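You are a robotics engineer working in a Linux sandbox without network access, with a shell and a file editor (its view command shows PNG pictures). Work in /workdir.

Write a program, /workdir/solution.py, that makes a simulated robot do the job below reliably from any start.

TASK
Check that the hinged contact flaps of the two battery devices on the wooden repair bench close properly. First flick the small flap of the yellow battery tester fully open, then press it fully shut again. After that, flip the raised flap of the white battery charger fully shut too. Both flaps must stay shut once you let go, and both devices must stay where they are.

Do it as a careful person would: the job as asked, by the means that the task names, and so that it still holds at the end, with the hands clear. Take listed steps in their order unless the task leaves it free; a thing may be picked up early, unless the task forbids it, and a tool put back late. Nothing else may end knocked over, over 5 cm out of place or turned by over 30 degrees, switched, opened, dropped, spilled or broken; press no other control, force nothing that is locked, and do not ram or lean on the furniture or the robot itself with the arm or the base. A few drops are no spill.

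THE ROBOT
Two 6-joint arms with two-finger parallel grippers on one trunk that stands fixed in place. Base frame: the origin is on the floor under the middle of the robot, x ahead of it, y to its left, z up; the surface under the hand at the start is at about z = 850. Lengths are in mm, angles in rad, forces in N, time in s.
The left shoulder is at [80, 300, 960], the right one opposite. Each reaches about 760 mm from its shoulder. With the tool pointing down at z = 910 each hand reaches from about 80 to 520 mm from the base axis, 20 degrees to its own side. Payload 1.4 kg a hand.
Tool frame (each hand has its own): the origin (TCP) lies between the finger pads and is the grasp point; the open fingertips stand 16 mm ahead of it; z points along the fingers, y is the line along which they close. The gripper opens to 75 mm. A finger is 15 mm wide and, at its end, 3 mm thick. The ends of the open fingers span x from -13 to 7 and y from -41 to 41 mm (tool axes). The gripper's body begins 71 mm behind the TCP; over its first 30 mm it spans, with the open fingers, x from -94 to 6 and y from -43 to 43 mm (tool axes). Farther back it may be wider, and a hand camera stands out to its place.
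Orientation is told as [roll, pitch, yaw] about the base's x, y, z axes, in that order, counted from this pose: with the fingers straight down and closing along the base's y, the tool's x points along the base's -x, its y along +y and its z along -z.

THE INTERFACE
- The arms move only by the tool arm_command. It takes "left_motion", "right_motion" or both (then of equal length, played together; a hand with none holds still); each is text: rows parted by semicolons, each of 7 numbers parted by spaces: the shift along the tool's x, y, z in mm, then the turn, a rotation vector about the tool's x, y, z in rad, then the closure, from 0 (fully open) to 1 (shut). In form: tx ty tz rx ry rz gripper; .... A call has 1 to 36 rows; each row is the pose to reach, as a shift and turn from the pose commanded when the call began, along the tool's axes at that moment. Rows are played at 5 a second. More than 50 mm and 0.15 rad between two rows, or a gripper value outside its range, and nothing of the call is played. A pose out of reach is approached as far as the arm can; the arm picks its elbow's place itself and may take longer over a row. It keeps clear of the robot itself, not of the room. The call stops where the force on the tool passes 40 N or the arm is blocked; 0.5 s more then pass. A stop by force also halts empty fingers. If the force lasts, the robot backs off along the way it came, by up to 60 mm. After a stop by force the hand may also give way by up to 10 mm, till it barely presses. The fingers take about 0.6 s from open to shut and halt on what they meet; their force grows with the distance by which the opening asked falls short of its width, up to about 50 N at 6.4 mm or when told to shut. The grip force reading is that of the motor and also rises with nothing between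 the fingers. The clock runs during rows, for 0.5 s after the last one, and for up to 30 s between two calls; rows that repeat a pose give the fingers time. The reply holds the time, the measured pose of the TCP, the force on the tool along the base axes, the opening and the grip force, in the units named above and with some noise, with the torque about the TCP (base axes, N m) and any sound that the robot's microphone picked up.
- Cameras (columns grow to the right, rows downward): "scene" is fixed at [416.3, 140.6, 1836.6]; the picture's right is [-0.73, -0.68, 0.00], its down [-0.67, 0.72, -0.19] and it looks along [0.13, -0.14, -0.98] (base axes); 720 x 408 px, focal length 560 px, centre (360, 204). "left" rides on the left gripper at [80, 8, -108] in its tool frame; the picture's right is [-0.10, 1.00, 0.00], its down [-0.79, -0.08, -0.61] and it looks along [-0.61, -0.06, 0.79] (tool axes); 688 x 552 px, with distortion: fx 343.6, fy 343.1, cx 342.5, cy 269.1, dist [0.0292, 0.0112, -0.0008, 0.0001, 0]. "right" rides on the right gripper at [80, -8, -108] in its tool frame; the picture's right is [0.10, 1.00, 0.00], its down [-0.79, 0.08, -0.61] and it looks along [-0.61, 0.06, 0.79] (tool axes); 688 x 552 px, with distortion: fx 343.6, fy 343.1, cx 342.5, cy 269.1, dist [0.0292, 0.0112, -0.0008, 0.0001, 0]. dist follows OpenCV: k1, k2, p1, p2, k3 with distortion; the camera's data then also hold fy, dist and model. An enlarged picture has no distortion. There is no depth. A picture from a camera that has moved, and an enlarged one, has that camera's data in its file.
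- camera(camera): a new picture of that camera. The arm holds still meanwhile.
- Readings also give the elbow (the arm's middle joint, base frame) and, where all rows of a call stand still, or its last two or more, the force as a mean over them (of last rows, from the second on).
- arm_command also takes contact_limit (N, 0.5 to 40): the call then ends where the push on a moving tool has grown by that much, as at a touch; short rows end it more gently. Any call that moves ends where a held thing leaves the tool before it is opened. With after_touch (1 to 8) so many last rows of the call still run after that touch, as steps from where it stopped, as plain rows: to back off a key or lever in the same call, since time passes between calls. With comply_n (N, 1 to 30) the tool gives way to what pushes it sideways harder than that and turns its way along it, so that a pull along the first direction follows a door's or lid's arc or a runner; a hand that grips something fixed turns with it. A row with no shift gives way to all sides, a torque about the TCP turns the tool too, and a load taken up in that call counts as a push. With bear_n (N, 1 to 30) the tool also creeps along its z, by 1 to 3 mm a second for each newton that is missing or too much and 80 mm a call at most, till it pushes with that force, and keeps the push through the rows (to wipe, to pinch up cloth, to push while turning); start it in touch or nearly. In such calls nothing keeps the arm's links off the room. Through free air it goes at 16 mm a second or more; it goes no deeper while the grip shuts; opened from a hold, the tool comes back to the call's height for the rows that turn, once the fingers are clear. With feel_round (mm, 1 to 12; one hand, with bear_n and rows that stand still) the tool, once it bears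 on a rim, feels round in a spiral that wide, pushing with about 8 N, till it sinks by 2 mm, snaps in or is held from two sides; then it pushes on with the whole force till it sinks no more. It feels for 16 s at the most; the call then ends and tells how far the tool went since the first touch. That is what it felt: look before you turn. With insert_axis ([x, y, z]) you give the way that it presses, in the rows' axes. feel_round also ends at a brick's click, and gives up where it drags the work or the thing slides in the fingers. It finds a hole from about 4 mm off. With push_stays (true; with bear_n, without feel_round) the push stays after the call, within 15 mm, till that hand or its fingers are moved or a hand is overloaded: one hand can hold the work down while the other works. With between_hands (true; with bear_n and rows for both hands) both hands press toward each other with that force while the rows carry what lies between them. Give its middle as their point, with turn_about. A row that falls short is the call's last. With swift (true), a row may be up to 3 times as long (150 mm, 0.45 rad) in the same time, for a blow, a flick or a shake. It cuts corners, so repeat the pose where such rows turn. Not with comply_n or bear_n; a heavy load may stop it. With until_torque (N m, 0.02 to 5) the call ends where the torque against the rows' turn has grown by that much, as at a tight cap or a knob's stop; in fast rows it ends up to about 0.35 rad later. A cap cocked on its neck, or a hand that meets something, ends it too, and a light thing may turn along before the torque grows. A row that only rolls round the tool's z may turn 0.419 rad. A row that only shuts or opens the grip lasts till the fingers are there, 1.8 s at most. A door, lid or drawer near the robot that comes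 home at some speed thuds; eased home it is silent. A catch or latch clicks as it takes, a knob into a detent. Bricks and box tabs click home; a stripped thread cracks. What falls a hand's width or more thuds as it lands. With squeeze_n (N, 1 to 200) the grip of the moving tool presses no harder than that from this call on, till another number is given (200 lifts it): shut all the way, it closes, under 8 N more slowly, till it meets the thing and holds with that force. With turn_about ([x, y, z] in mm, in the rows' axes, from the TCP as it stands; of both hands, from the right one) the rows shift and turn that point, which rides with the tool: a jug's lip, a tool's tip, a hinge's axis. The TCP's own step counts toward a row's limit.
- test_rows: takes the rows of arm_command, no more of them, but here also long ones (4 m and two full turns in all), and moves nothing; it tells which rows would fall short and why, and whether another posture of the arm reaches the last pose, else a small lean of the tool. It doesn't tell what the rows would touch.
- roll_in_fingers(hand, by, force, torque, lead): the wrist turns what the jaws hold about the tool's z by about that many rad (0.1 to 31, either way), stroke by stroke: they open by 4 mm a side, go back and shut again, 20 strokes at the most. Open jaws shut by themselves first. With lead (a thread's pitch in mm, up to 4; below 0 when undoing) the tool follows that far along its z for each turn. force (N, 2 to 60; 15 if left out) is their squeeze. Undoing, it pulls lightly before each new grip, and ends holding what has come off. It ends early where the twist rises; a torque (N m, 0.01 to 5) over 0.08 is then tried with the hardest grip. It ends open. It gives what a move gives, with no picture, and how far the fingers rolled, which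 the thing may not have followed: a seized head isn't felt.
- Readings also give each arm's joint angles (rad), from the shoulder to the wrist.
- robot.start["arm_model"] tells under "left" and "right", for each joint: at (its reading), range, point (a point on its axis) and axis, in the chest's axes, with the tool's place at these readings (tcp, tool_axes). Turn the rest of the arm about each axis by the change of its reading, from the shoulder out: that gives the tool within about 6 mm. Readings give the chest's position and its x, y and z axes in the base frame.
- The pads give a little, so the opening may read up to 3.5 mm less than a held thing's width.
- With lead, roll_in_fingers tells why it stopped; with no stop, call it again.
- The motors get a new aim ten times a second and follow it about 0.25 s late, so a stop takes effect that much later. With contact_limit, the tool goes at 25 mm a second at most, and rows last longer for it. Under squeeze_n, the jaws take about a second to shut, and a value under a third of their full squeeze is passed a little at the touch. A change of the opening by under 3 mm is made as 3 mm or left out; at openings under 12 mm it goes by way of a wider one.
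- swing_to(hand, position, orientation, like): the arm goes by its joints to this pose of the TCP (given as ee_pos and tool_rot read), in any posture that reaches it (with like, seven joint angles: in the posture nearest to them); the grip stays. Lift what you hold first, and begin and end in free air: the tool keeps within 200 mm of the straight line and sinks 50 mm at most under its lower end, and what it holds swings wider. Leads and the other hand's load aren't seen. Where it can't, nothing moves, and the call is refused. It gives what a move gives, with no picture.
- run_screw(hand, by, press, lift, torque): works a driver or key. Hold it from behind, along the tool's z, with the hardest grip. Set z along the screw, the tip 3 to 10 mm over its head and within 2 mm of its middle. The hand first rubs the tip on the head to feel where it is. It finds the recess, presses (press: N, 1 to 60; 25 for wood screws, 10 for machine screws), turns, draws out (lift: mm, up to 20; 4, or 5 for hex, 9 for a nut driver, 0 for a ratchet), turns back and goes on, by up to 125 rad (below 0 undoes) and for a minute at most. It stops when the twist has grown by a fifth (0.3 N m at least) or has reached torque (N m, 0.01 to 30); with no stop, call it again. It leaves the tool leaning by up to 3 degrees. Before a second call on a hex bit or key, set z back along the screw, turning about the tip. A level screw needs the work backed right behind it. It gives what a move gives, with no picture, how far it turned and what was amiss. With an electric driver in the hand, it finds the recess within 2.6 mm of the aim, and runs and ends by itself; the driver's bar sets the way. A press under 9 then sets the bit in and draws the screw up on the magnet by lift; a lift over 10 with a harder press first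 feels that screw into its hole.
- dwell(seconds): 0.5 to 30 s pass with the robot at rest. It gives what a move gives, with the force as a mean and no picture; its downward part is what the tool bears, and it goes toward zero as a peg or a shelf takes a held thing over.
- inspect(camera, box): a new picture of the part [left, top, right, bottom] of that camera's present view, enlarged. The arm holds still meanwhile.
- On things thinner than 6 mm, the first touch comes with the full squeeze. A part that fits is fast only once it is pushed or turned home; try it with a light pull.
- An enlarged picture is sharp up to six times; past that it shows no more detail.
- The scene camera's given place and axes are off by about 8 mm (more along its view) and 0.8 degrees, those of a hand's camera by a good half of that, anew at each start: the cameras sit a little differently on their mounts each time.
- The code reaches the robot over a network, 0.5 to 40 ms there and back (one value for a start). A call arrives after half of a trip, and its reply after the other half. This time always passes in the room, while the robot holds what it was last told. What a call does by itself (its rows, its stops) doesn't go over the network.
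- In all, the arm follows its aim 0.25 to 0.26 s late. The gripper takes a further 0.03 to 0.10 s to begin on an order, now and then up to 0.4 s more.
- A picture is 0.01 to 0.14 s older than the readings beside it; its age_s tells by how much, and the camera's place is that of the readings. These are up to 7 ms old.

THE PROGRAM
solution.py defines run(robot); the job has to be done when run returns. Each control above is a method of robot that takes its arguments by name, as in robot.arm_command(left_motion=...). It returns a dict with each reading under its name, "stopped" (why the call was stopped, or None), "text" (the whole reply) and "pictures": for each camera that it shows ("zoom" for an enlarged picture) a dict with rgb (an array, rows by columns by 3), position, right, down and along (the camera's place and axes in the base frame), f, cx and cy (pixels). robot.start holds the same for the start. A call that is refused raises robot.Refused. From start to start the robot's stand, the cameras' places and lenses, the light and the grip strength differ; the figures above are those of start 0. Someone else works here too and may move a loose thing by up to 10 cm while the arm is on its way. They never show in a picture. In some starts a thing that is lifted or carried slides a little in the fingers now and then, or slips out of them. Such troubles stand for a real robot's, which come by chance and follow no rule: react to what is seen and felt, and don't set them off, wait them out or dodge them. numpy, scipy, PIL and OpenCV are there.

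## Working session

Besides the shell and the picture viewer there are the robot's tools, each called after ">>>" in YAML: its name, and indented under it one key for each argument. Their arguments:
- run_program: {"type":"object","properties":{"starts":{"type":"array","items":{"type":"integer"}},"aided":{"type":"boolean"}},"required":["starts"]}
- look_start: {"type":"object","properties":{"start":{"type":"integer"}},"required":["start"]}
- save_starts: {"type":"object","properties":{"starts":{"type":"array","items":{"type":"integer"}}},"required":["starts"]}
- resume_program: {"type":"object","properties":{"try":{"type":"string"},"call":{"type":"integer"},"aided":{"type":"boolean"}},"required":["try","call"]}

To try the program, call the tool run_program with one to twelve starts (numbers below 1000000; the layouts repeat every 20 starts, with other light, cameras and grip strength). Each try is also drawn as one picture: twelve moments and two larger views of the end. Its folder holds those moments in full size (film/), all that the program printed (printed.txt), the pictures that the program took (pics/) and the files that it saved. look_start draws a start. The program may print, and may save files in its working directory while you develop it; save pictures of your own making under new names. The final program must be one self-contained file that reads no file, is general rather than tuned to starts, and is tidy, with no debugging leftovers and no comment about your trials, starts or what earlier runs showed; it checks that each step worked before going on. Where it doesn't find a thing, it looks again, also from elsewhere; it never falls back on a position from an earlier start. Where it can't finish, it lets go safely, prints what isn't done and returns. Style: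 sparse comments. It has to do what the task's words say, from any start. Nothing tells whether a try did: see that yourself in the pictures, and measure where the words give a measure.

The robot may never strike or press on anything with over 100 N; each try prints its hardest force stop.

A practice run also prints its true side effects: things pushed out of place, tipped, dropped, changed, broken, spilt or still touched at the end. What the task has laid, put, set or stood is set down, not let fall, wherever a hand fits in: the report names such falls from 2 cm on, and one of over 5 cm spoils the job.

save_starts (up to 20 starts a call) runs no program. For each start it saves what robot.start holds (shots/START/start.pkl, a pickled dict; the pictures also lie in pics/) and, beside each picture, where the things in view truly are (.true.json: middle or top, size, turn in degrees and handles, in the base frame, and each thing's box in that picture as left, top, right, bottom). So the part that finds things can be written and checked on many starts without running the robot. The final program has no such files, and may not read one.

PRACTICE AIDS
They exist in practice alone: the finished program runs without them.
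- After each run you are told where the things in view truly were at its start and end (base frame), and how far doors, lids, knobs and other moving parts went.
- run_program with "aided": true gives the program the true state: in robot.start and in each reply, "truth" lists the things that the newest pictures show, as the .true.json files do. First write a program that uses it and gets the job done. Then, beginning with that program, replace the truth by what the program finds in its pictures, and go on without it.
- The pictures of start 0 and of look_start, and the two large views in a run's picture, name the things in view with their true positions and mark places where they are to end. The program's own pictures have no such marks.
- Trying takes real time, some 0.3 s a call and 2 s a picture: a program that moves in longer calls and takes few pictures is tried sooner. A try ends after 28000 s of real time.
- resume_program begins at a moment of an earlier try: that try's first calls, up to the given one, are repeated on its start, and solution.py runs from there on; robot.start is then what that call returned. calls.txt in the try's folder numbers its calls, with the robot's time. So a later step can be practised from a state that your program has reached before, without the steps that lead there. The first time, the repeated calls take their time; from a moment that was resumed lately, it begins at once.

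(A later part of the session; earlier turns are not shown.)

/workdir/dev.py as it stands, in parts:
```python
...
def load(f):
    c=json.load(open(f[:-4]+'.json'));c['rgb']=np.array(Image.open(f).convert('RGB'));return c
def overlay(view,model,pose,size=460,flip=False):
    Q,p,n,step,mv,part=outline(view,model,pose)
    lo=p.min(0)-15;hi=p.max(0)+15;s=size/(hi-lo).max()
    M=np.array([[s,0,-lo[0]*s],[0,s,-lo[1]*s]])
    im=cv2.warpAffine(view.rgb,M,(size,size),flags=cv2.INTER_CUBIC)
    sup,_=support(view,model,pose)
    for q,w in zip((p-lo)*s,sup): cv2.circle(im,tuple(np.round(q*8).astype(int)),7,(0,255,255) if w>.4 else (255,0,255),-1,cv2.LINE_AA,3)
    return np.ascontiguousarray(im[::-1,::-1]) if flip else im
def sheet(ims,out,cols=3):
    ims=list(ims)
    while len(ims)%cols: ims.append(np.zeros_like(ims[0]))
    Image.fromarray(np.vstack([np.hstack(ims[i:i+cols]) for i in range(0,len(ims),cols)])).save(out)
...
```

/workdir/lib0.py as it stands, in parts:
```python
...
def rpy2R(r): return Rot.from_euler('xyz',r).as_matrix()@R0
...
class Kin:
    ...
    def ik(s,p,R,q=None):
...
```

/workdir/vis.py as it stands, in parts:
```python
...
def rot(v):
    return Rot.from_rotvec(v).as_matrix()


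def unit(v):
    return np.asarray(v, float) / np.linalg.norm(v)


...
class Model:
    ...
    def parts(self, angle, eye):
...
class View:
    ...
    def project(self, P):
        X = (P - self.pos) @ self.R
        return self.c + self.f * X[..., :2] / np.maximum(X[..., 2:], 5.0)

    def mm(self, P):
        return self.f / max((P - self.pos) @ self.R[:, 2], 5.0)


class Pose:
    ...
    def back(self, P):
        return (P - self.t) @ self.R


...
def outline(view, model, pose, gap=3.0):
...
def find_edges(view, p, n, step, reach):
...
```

View /tmp/a.png

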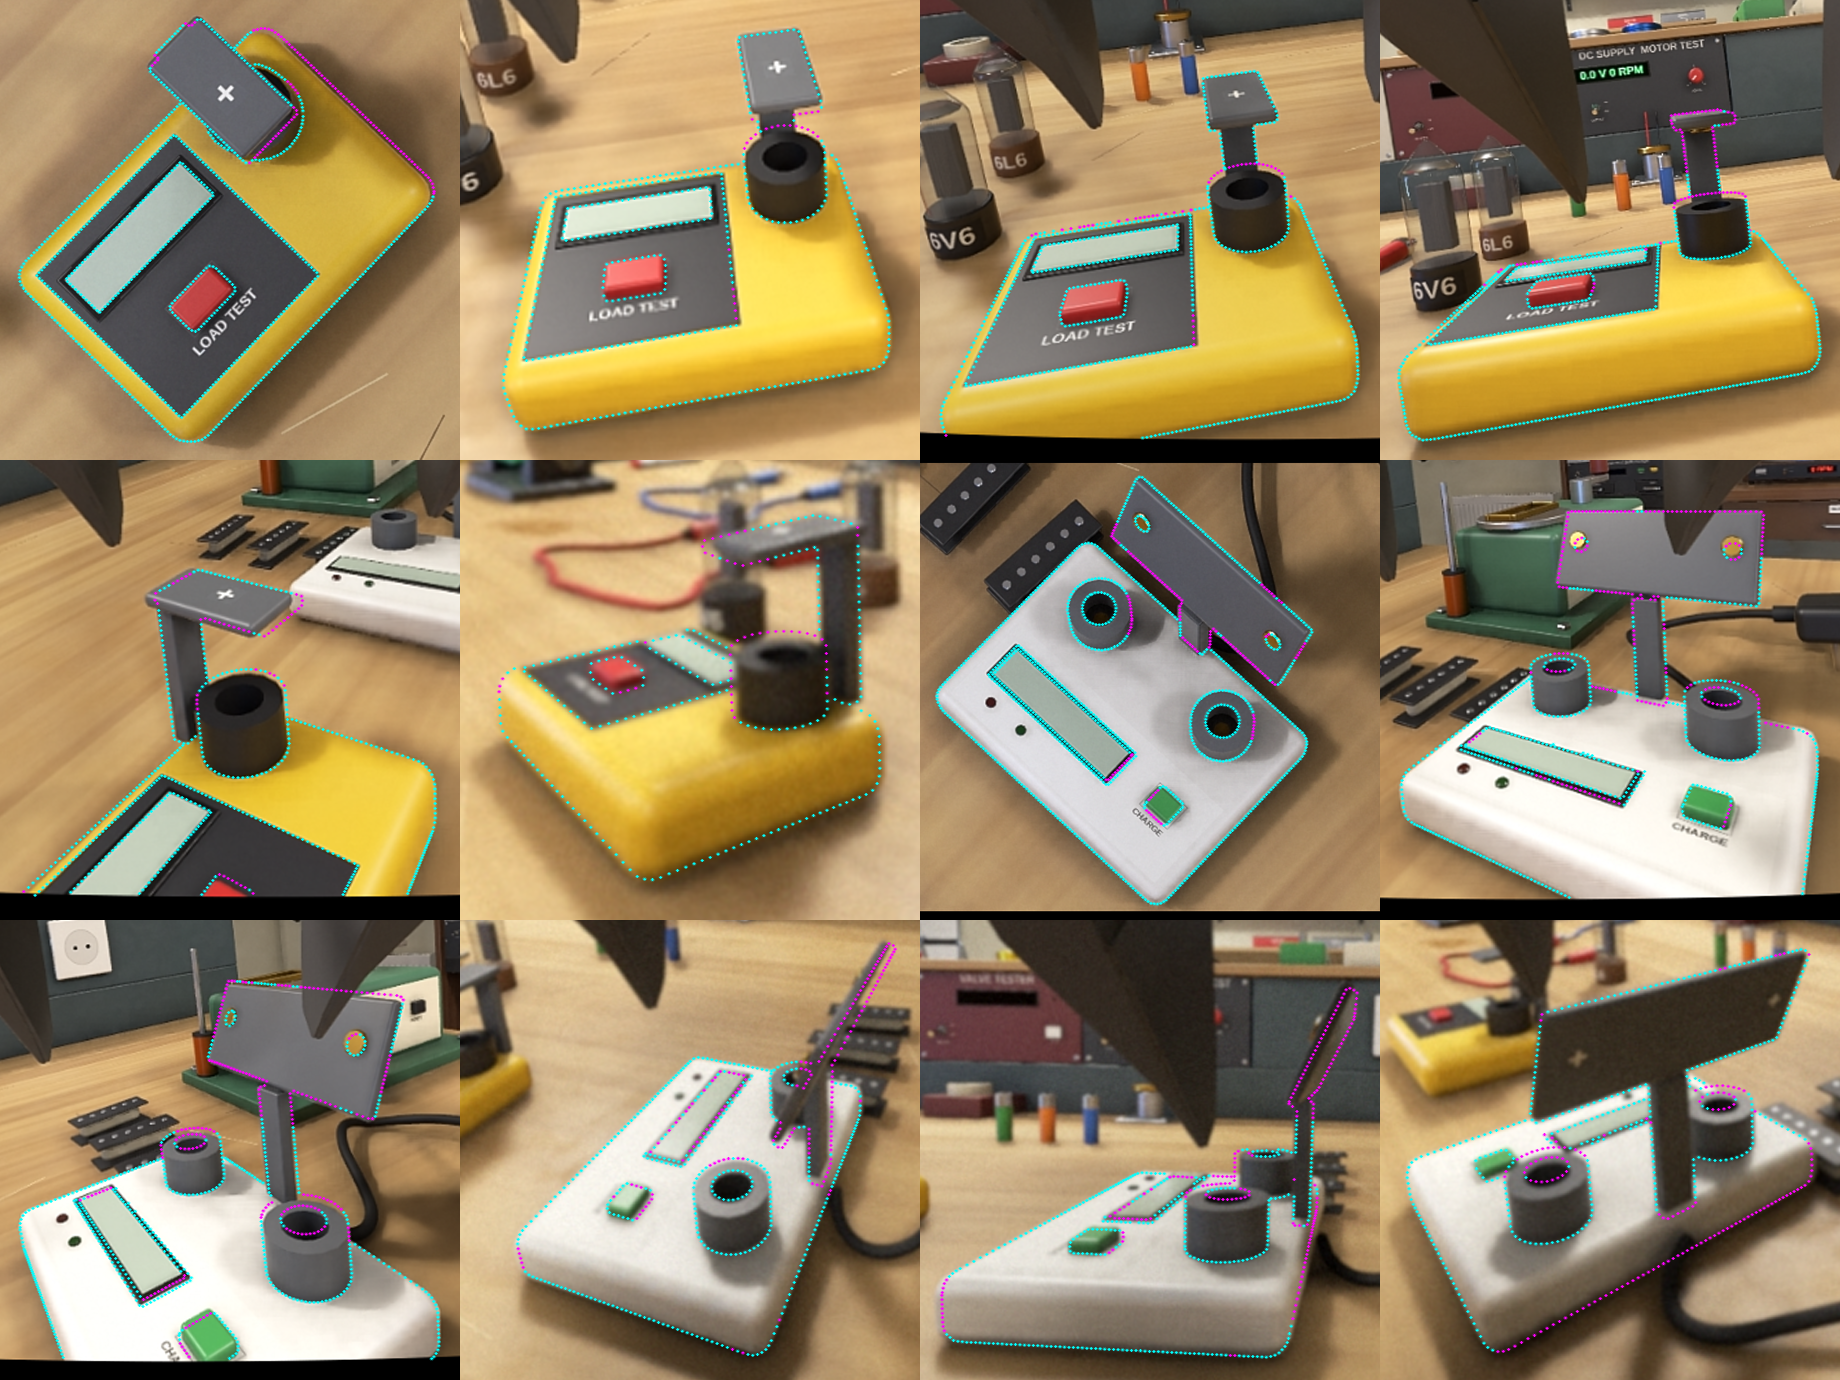

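```bash
cd /workdir; cat > fitpar.py <<'E'
from dev import *
import models
def fit(maker,P,data,fixed,iters=(3,3,2.5,2,2,1.5,1.5,1.2,1.2)):
    P=dict(P);P0=dict(P);keys=[k for k in P if k not in fixed];nk=len(keys)
    views=[View(load(f)) for f,_,_ in data];poses=[p for _,p,_ in data]
    for reach in iters:
        M=maker(P);Ms=[maker({**P,k:P[k]+.05}) for k in keys]
        N=nk+6*len(data);H=np.zeros((N,N));g=np.zeros(N);tot=[]
        for j,(v,pose) in enumerate(zip(views,poses)):
            pose.angle=data[j][2]
            Q,p,n,step,mv,part=outline(v,M,pose)
            px=int(max(3,round(reach*v.mm(pose.t))))
            sh,w=find_edges(v,p,n,step,px)
            eye=pose.back(v.pos);base=M.parts(pose.angle,eye)
            X=pose(Q);C=(X-v.pos)@v.R
            G=(np.c_[n,-(n*C[:,:2]).sum(1)/C[:,2]]*v.f/C[:,2:])@v.R.T
            Go=G@pose.R
            J=np.zeros((len(Q),N))
            J[:,nk+6*j:nk+6*j+6]=np.c_[G,np.cross(X-pose.t,G)]
            alts=[m.parts(pose.angle,eye) for m in Ms]
            for i in np.unique(part):
                s=part==i;V=base[i][0];uv=v.project(pose(V))
                near=np.argmax(n[s]@uv.T,1)
                for a,al in enumerate(alts):
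                    if al[i][0].shape!=V.shape: continue
                    dV=(al[i][0]-V)/.05
                    if abs(dV).max()>5: continue
                    J[s,a]=(dV[near]*Go[s]).sum(1)
            w=w/(1+(sh/(.4*px))**2)**2
            H+=J.T@(J*w[:,None]);g+=J.T@(w*sh);tot.append(np.sqrt((w*sh**2).sum()/w.sum()))
            if 'scene' in data[j][0] or v.pos[2]>1500:
                k=nk+6*j+3;r=Rot.from_matrix(pose.R).as_rotvec()
                for q in (0,1): H[k+q,k+q]+=1/.015**2;g[k+q]-=r[q]/.015**2
        for a,k in enumerate(keys): H[a,a]+=3;g[a]+=3*(P0[k]-P[k])
        d=np.linalg.solve(H+1e-3*np.eye(N),g)
        for a,k in enumerate(keys): P[k]+=d[a]
        for j,pose in enumerate(poses):
            e=d[nk+6*j:nk+6*j+6];poses[j]=Pose(rot(e[3:])@pose.R,pose.t+e[:3],pose.angle)
    print(np.array(tot));print({k:round(float(v),1) for k,v in P.items()})
    return P,views,poses
if __name__=='__main__':
    D=pickle.load(open('fit0.pkl','rb'));ims=[]
    for name,maker,P in (('tester',models.tester,{**models.TP,'wz':42,'fl':42}),('charger',models.charger,{**models.CP,'wz':41})):
        P,vs,ps=fit(maker,P,[(f,p,a) for n,f,p,a in D if n==name],['bx','by','hr' if name=='tester' else 'pvx'])
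        ims+=[overlay(v,maker(P),p,340,v.pos[2]<1500) for v,p in zip(vs,ps)]
    sheet(ims,'/tmp/a.png',4)
E
sed -i 's/for z in {z0, z1}/for z in (z0, z1)/' vis.py; time python3 fitpar.py
```

```text
[0.36 0.23 0.25 0.33 0.26 0.35]
{'bx': 42.0, 'by': 60.0, 'top': 25.8, 'br': 7.0, 'px0': -34.6, 'px1': 35.2, 'py0': -13.1, 'py1': 53.0, 'lx0': 10.2, 'lx1': 26.4, 'ly0': -7.3, 'ly1': 47.2, 'lz': 27.7, 'ux0': -17.3, 'ux1': -5.7, 'uy0': 10.3, 'uy1': 30.0, 'uz': 31.1, 'wx': 18.3, 'wy': -36.4, 'wr': 14.9, 'wz': 43.7, 'hr': 8.0, 'sx0': 38.8, 'sx1': 44.4, 'sw': 6.9, 'sz': 78.0, 'fl': 42.2, 'f0': -1.6, 'fw': 12.0, 'ft': 2.1, 'mx': 24.0, 'pz': 80.6, 'pvx': 43.4, 'pvy': -36.5}
[0.21 0.32 0.28 0.33 0.36 0.36]
{'bx': 75.0, 'by': 55.0, 'top': 22.2, 'br': 6.7, 'px0': -17.6, 'px1': 61.3, 'py0': 8.9, 'py1': 29.2, 'lx0': -15.6, 'lx1': 59.5, 'ly0': 11.0, 'ly1': 27.2, 'lz': 23.9, 'ux0': -52.5, 'ux1': -37.1, 'uy0': 12.2, 'uy1': 23.8, 'uz': 27.4, 'wx': 39.9, 'wy': -27.8, 'wr': 14.8, 'wz': 40.1, 'hr': 8.1, 'sx0': -53.3, 'sx1': -47.3, 'sw': 6.7, 'sz': 75.0, 'fl': 42.3, 'f0': -0.7, 'fw': 51.6, 'ft': 2.2, 'mx': 24.6, 'pz': 76.5, 'pvx': 0.0, 'pvy': -51.1, 'mr': 4.5}
real	0m5.304s
user	0m6.251s
sys	0m0.366s
```

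View /tmp/a.png

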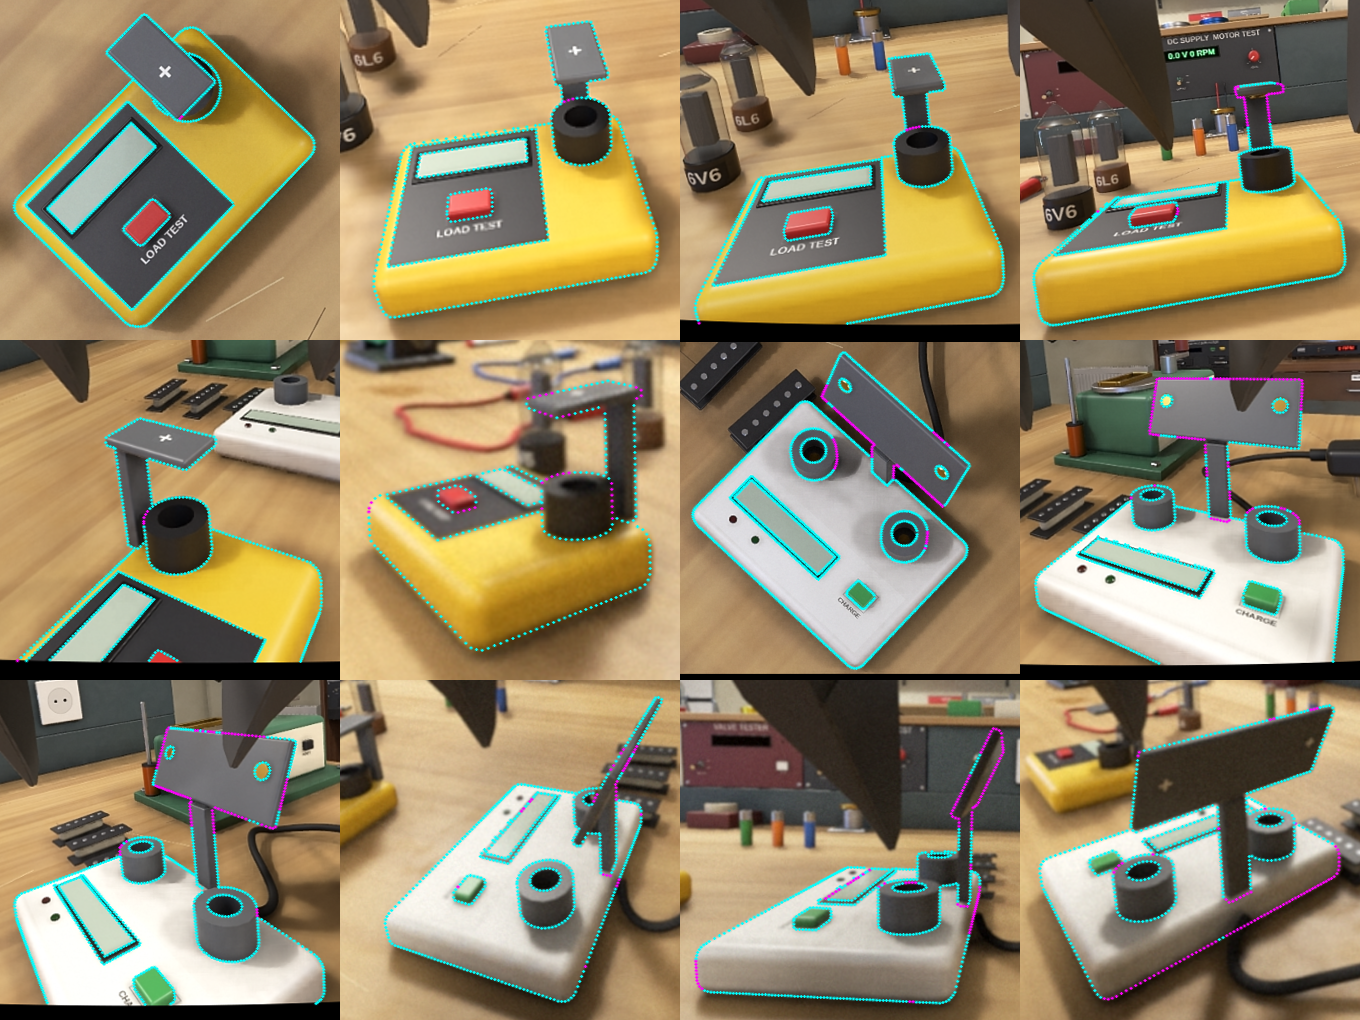

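```bash
cd /workdir; cat > reach.py <<'E'
from lib0 import *
d=pickle.load(open('shots/0/start.pkl','rb'))
np.set_printoptions(precision=2,suppress=True)
def att(psi,beta,s):
    psi,beta=np.radians([psi,beta])
    z=np.array([np.cos(beta)*np.cos(psi),np.cos(beta)*np.sin(psi),-np.sin(beta)]);x=s*np.array([np.sin(psi),-np.cos(psi),0])
    return np.c_[x,np.cross(z,x),z]
for side,s,pts,psis in (('left',1,([620,64,915],[670,64,960],[700,60,960],[700,160,960],[780,100,960],[580,164,990]),(-15,-30,-45,-60,-75)),('right',-1,([590,-100,958],[600,-20,930],[590,-200,958],[600,-120,930]),(0,15,30,45))):
    K=Kin(d,side)
    for p in pts:
        out=[]
        for psi in psis:
            best=None
            for beta in range(5,80,5):
                R=att(psi,beta,s)
                q,e,m=K.ik(np.array(p)-16*R[:,2],R,[0,.4,0,1.6,0,1.57,0])
                if e<1 and q[3]>.95 and m>.08: best=(psi,beta,round(q[5],1),round(q[6],1))
            out.append(best and tuple(float(b) for b in best))
        print(side,p,out)
E
python3 reach.py
python3 - <<'E'
from dev import *
ims=[]
for s in range(8):
    for h in ('left','right'):
        ims.append(load(f'shots/{s}/pics/000_{h}.png')['rgb'][180:330,190:500])
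sheet(ims,'/tmp/a.png',4)
E
```

```text
left [620, 64, 915] [(-15.0, 55.0, 1.6, 1.6), (-30.0, 55.0, 1.4, 1.4), (-45.0, 45.0, 1.2, 1.2), (-60.0, 35.0, 0.9, 1.0), (-75.0, 15.0, 0.4, 1.0)]
left [670, 64, 960] [(-15.0, 40.0, 1.6, 1.6), (-30.0, 40.0, 1.4, 1.4), (-45.0, 30.0, 1.1, 1.2), (-60.0, 15.0, 0.7, 1.2), None]
left [700, 60, 960] [(-15.0, 35.0, 1.6, 1.6), (-30.0, 30.0, 1.3, 1.4), (-45.0, 20.0, 1.0, 1.3), None, None]
left [700, 160, 960] [(-15.0, 40.0, 1.5, 1.5), (-30.0, 35.0, 1.2, 1.3), (-45.0, 20.0, 0.8, 1.2), None, None]
left [780, 100, 960] [(-15.0, 10.0, 1.5, 1.6), None, None, None, None]
left [580, 164, 990] [(-15.0, 60.0, 1.5, 1.5), (-30.0, 60.0, 1.4, 1.2), (-45.0, 50.0, 1.1, 1.0), (-60.0, 40.0, 0.8, 0.7), (-75.0, 15.0, 0.3, 0.6)]
right [590, -100, 958] [(0.0, 60.0, 1.7, 1.9), (15.0, 60.0, 1.6, 1.6), (30.0, 55.0, 1.4, 1.3), (45.0, 50.0, 1.2, 1.1)]
right [600, -20, 930] [(0.0, 50.0, 1.9, 2.0), (15.0, 55.0, 1.7, 1.7), (30.0, 55.0, 1.5, 1.5), (45.0, 50.0, 1.3, 1.2)]
right [590, -200, 958] [(0.0, 65.0, 1.6, 1.7), (15.0, 65.0, 1.5, 1.4), (30.0, 60.0, 1.3, 1.1), (45.0, 50.0, 1.1, 0.9)]
right [600, -120, 930] [(0.0, 65.0, 1.7, 1.8), (15.0, 60.0, 1.6, 1.6), (30.0, 60.0, 1.4, 1.3), (45.0, 55.0, 1.2, 1.0)]
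```

View /tmp/a.png

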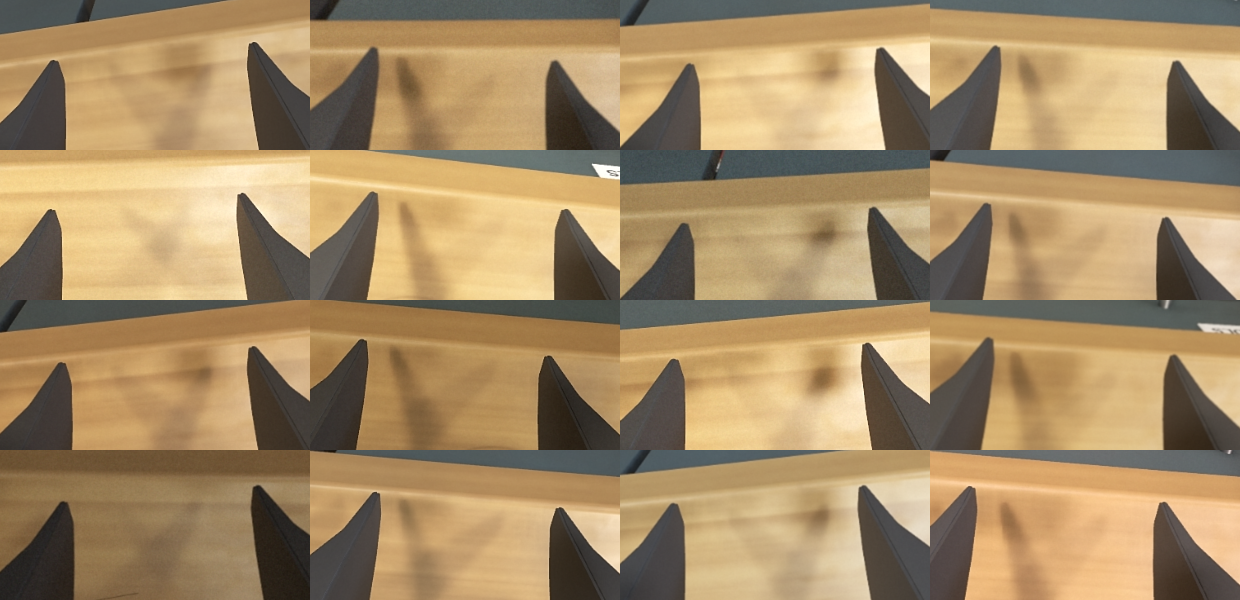

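```bash
cd /workdir; cat > tips.py <<'E'
from dev import *
from lib0 import rpy2R
def find_tip(view,p,R,y):
    tip,root=view.project(p+np.array([[6,y,16],[0,y*1.06,-14]])@R.T)
    up=unit(view.project(p+R@[12,y,22])-tip)
    u0,v0=np.round(tip-[45,45]).astype(int)
    patch=cv2.resize(view.img[v0:v0+110,u0:u0+90],None,fx=4,fy=4,interpolation=cv2.INTER_CUBIC)
    warm=patch[...,0]*.5+patch[...,2]
    lo,hi=np.percentile(warm,[6,70])
    n,lab,st,_=cv2.connectedComponentsWithStats((warm<(lo+hi)/2).astype(np.uint8))
    ks=[k for k in range(1,n) if st[k,1]+st[k,3]==lab.shape[0] and st[k,1]>0]
    if not ks: return None
    k=max(ks,key=lambda k:st[k,4])
    uv=(np.argwhere(lab==k)[:,::-1]+.5)/4-.5+[u0,v0]
    h=uv@up
    end=uv[h>h.max()-2].mean(0)
    return end+up*(h.max()-end@up)
out={'left':[],'right':[]}
for s in range(20):
    d=pickle.load(open(f'shots/{s}/start.pkl','rb'))
    for h in out:
        v=View(d['pictures'][h]);p=np.array(d[h+'_ee_pos']);R=rpy2R(d[h+'_tool_rot']);w=d[h+'_gripper_width']
        uv=[find_tip(v,p,R,y) for y in (-39,39)]
        rays=[R.T@v.R@unit(np.r_[(q-v.c)/v.f,1]) for q in uv];c=R.T@(v.pos-p)
        A=np.c_[-rays[0],rays[1]];k,res,*_=np.linalg.lstsq(A,[0,w+3,0],rcond=None)
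        m=c+(k[0]*rays[0]+k[1]*rays[1])/2
        out[h].append(np.r_[m,(A@k)[[0,2]]]);print(s,h,c,round(v.f),m,(A@k)[[0,2]],w)
for h in out: print(h,np.mean(out[h],0),np.std(out[h],0))
E
python3 tips.py
```

```text
0 left [  80.51    7.89 -107.44] 344 [10.92  0.62  7.4 ] [0.39 0.24] 74.9
0 right [  79.84   -7.9  -106.29] 344 [ 2.37  1.2  19.38] [0.7  0.43] 74.9
1 left [  79.12    7.48 -107.58] 344 [ 4.17  4.44 11.66] [-0.07 -0.05] 74.9
1 right [  79.55   -8.13 -106.68] 344 [ 1.66  1.5  19.36] [0.19 0.12] 74.9
2 left [  79.62    8.32 -107.59] 344 [ 6.79 -2.15 12.74] [0.1  0.06] 75.1
2 right [  79.87   -7.71 -106.66] 344 [ 7.74  2.66 12.76] [-0.43 -0.26] 75.1
3 left [  80.4     7.23 -107.79] 344 [ 1.87  1.23 10.33] [0.02 0.01] 75.0
3 right [  79.87   -7.86 -106.33] 344 [-1.47 -1.8  19.35] [0.19 0.12] 75.0
4 left [  80.29    8.15 -107.31] 344 [ 6.34  1.96 11.62] [-0.08 -0.05] 74.9
4 right [  79.94   -7.67 -106.52] 344 [ 5.72 -2.79 17.65] [-0.33 -0.2 ] 74.9
5 left [  79.61    7.37 -107.5 ] 344 [ 7.37 -1.34 11.67] [-0.11 -0.07] 75.1
5 right [  79.89   -8.05 -106.62] 344 [ 6.1  -0.55 18.81] [-0.58 -0.34] 75.1
6 left [  79.19    8.16 -107.8 ] 344 [ 9.55  3.43 12.51] [-0.14 -0.08] 74.9
6 right [  79.79   -7.65 -106.9 ] 344 [ 4.69  2.41 17.76] [0.01 0.01] 74.9
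7 left [  80.08    8.39 -107.46] 344 [ 8.84 -1.02 15.12] [0.47 0.27] 75.0
7 right [  79.73   -7.77 -106.78] 344 [ 8.76 -6.61 14.16] [0.15 0.09] 75.0
8 left [  79.66    7.33 -107.36] 344 [ 1.32 -3.3  20.4 ] [0.53 0.33] 74.9
8 right [  79.99   -7.72 -106.72] 344 [12.76 -4.51  8.83] [-0.52 -0.3 ] 74.9
9 left [  80.57    7.7  -107.61] 344 [ 5.22 -0.17  9.85] [0.14 0.09] 75.0
9 right [  80.19   -7.65 -106.41] 344 [ 9.02  1.06 22.15] [-0.07 -0.04] 75.0
10 left [  79.76    7.49 -107.61] 344 [ 7.35 -2.72  7.68] [-0.04 -0.03] 75.1
10 right [  79.71   -7.81 -106.91] 344 [ 7.33  1.73 11.35] [-0.2  -0.12] 75.1
11 left [  79.54    8.04 -107.18] 344 [ 9.46 -1.21 16.01] [-0.08 -0.05] 75.0
11 right [  79.97   -7.95 -107.16] 344 [ 6.99 -1.33 16.12] [-0.21 -0.13] 75.0
12 left [  79.44    8.05 -107.64] 344 [ 7.24  2.26 16.51] [-0.42 -0.25] 75.1
12 right [  79.56   -7.81 -106.75] 344 [11.7   0.19  9.38] [0.1  0.06] 75.1
13 left [  79.6     8.77 -107.11] 344 [ 8.09  2.19 18.15] [0.49 0.28] 74.9
13 right [  78.36   -7.64 -104.16] 344 [ 0.95  1.7  28.59] [0.2  0.12] 74.9
14 left [  80.22    7.85 -107.69] 344 [ 6.44 -1.46 14.58] [-0.16 -0.1 ] 75.0
14 right [  79.6    -7.72 -107.1 ] 344 [ 6.64 -2.7  10.97] [0.1  0.06] 75.0
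15 left [  80.49    8.04 -107.24] 344 [ 7.52  2.07 18.43] [-0.14 -0.08] 75.1
15 right [  79.76   -7.63 -106.74] 344 [10.88 -0.6  12.29] [0.12 0.07] 75.1
16 left [  79.46    8.33 -107.3 ] 344 [ 6.32  1.25 14.81] [-0.14 -0.09] 75.0
16 right [  79.82   -7.99 -106.62] 344 [ 3.35 -5.48 19.7 ] [0.12 0.07] 75.0
17 left [  80.61    7.77 -107.33] 344 [10.08  0.29  7.25] [-0.08 -0.05] 75.1
17 right [  80.05   -7.63 -106.38] 344 [ 2.94  1.27 15.93] [-0.04 -0.02] 75.1
18 left [  79.66    7.53 -107.27] 344 [-0.18 -3.48 19.47] [0.06 0.04] 75.0
18 right [  79.97   -8.04 -106.74] 344 [ 8.8  -0.09 16.2 ] [-0.44 -0.26] 75.0
19 left [  79.89    8.38 -107.45] 344 [ 4.44 -2.73 21.44] [0.34 0.2 ] 75.0
19 right [  79.65   -7.75 -106.89] 344 [ 6.35  2.86 10.35] [-0.17 -0.11] 75.0
left [ 6.46  0.01 13.88  0.05  0.03] [2.88 2.26 4.22 0.25 0.15]
right [ 6.17 -0.49 16.05 -0.06 -0.03] [3.63 2.68 4.79 0.3  0.18]
```

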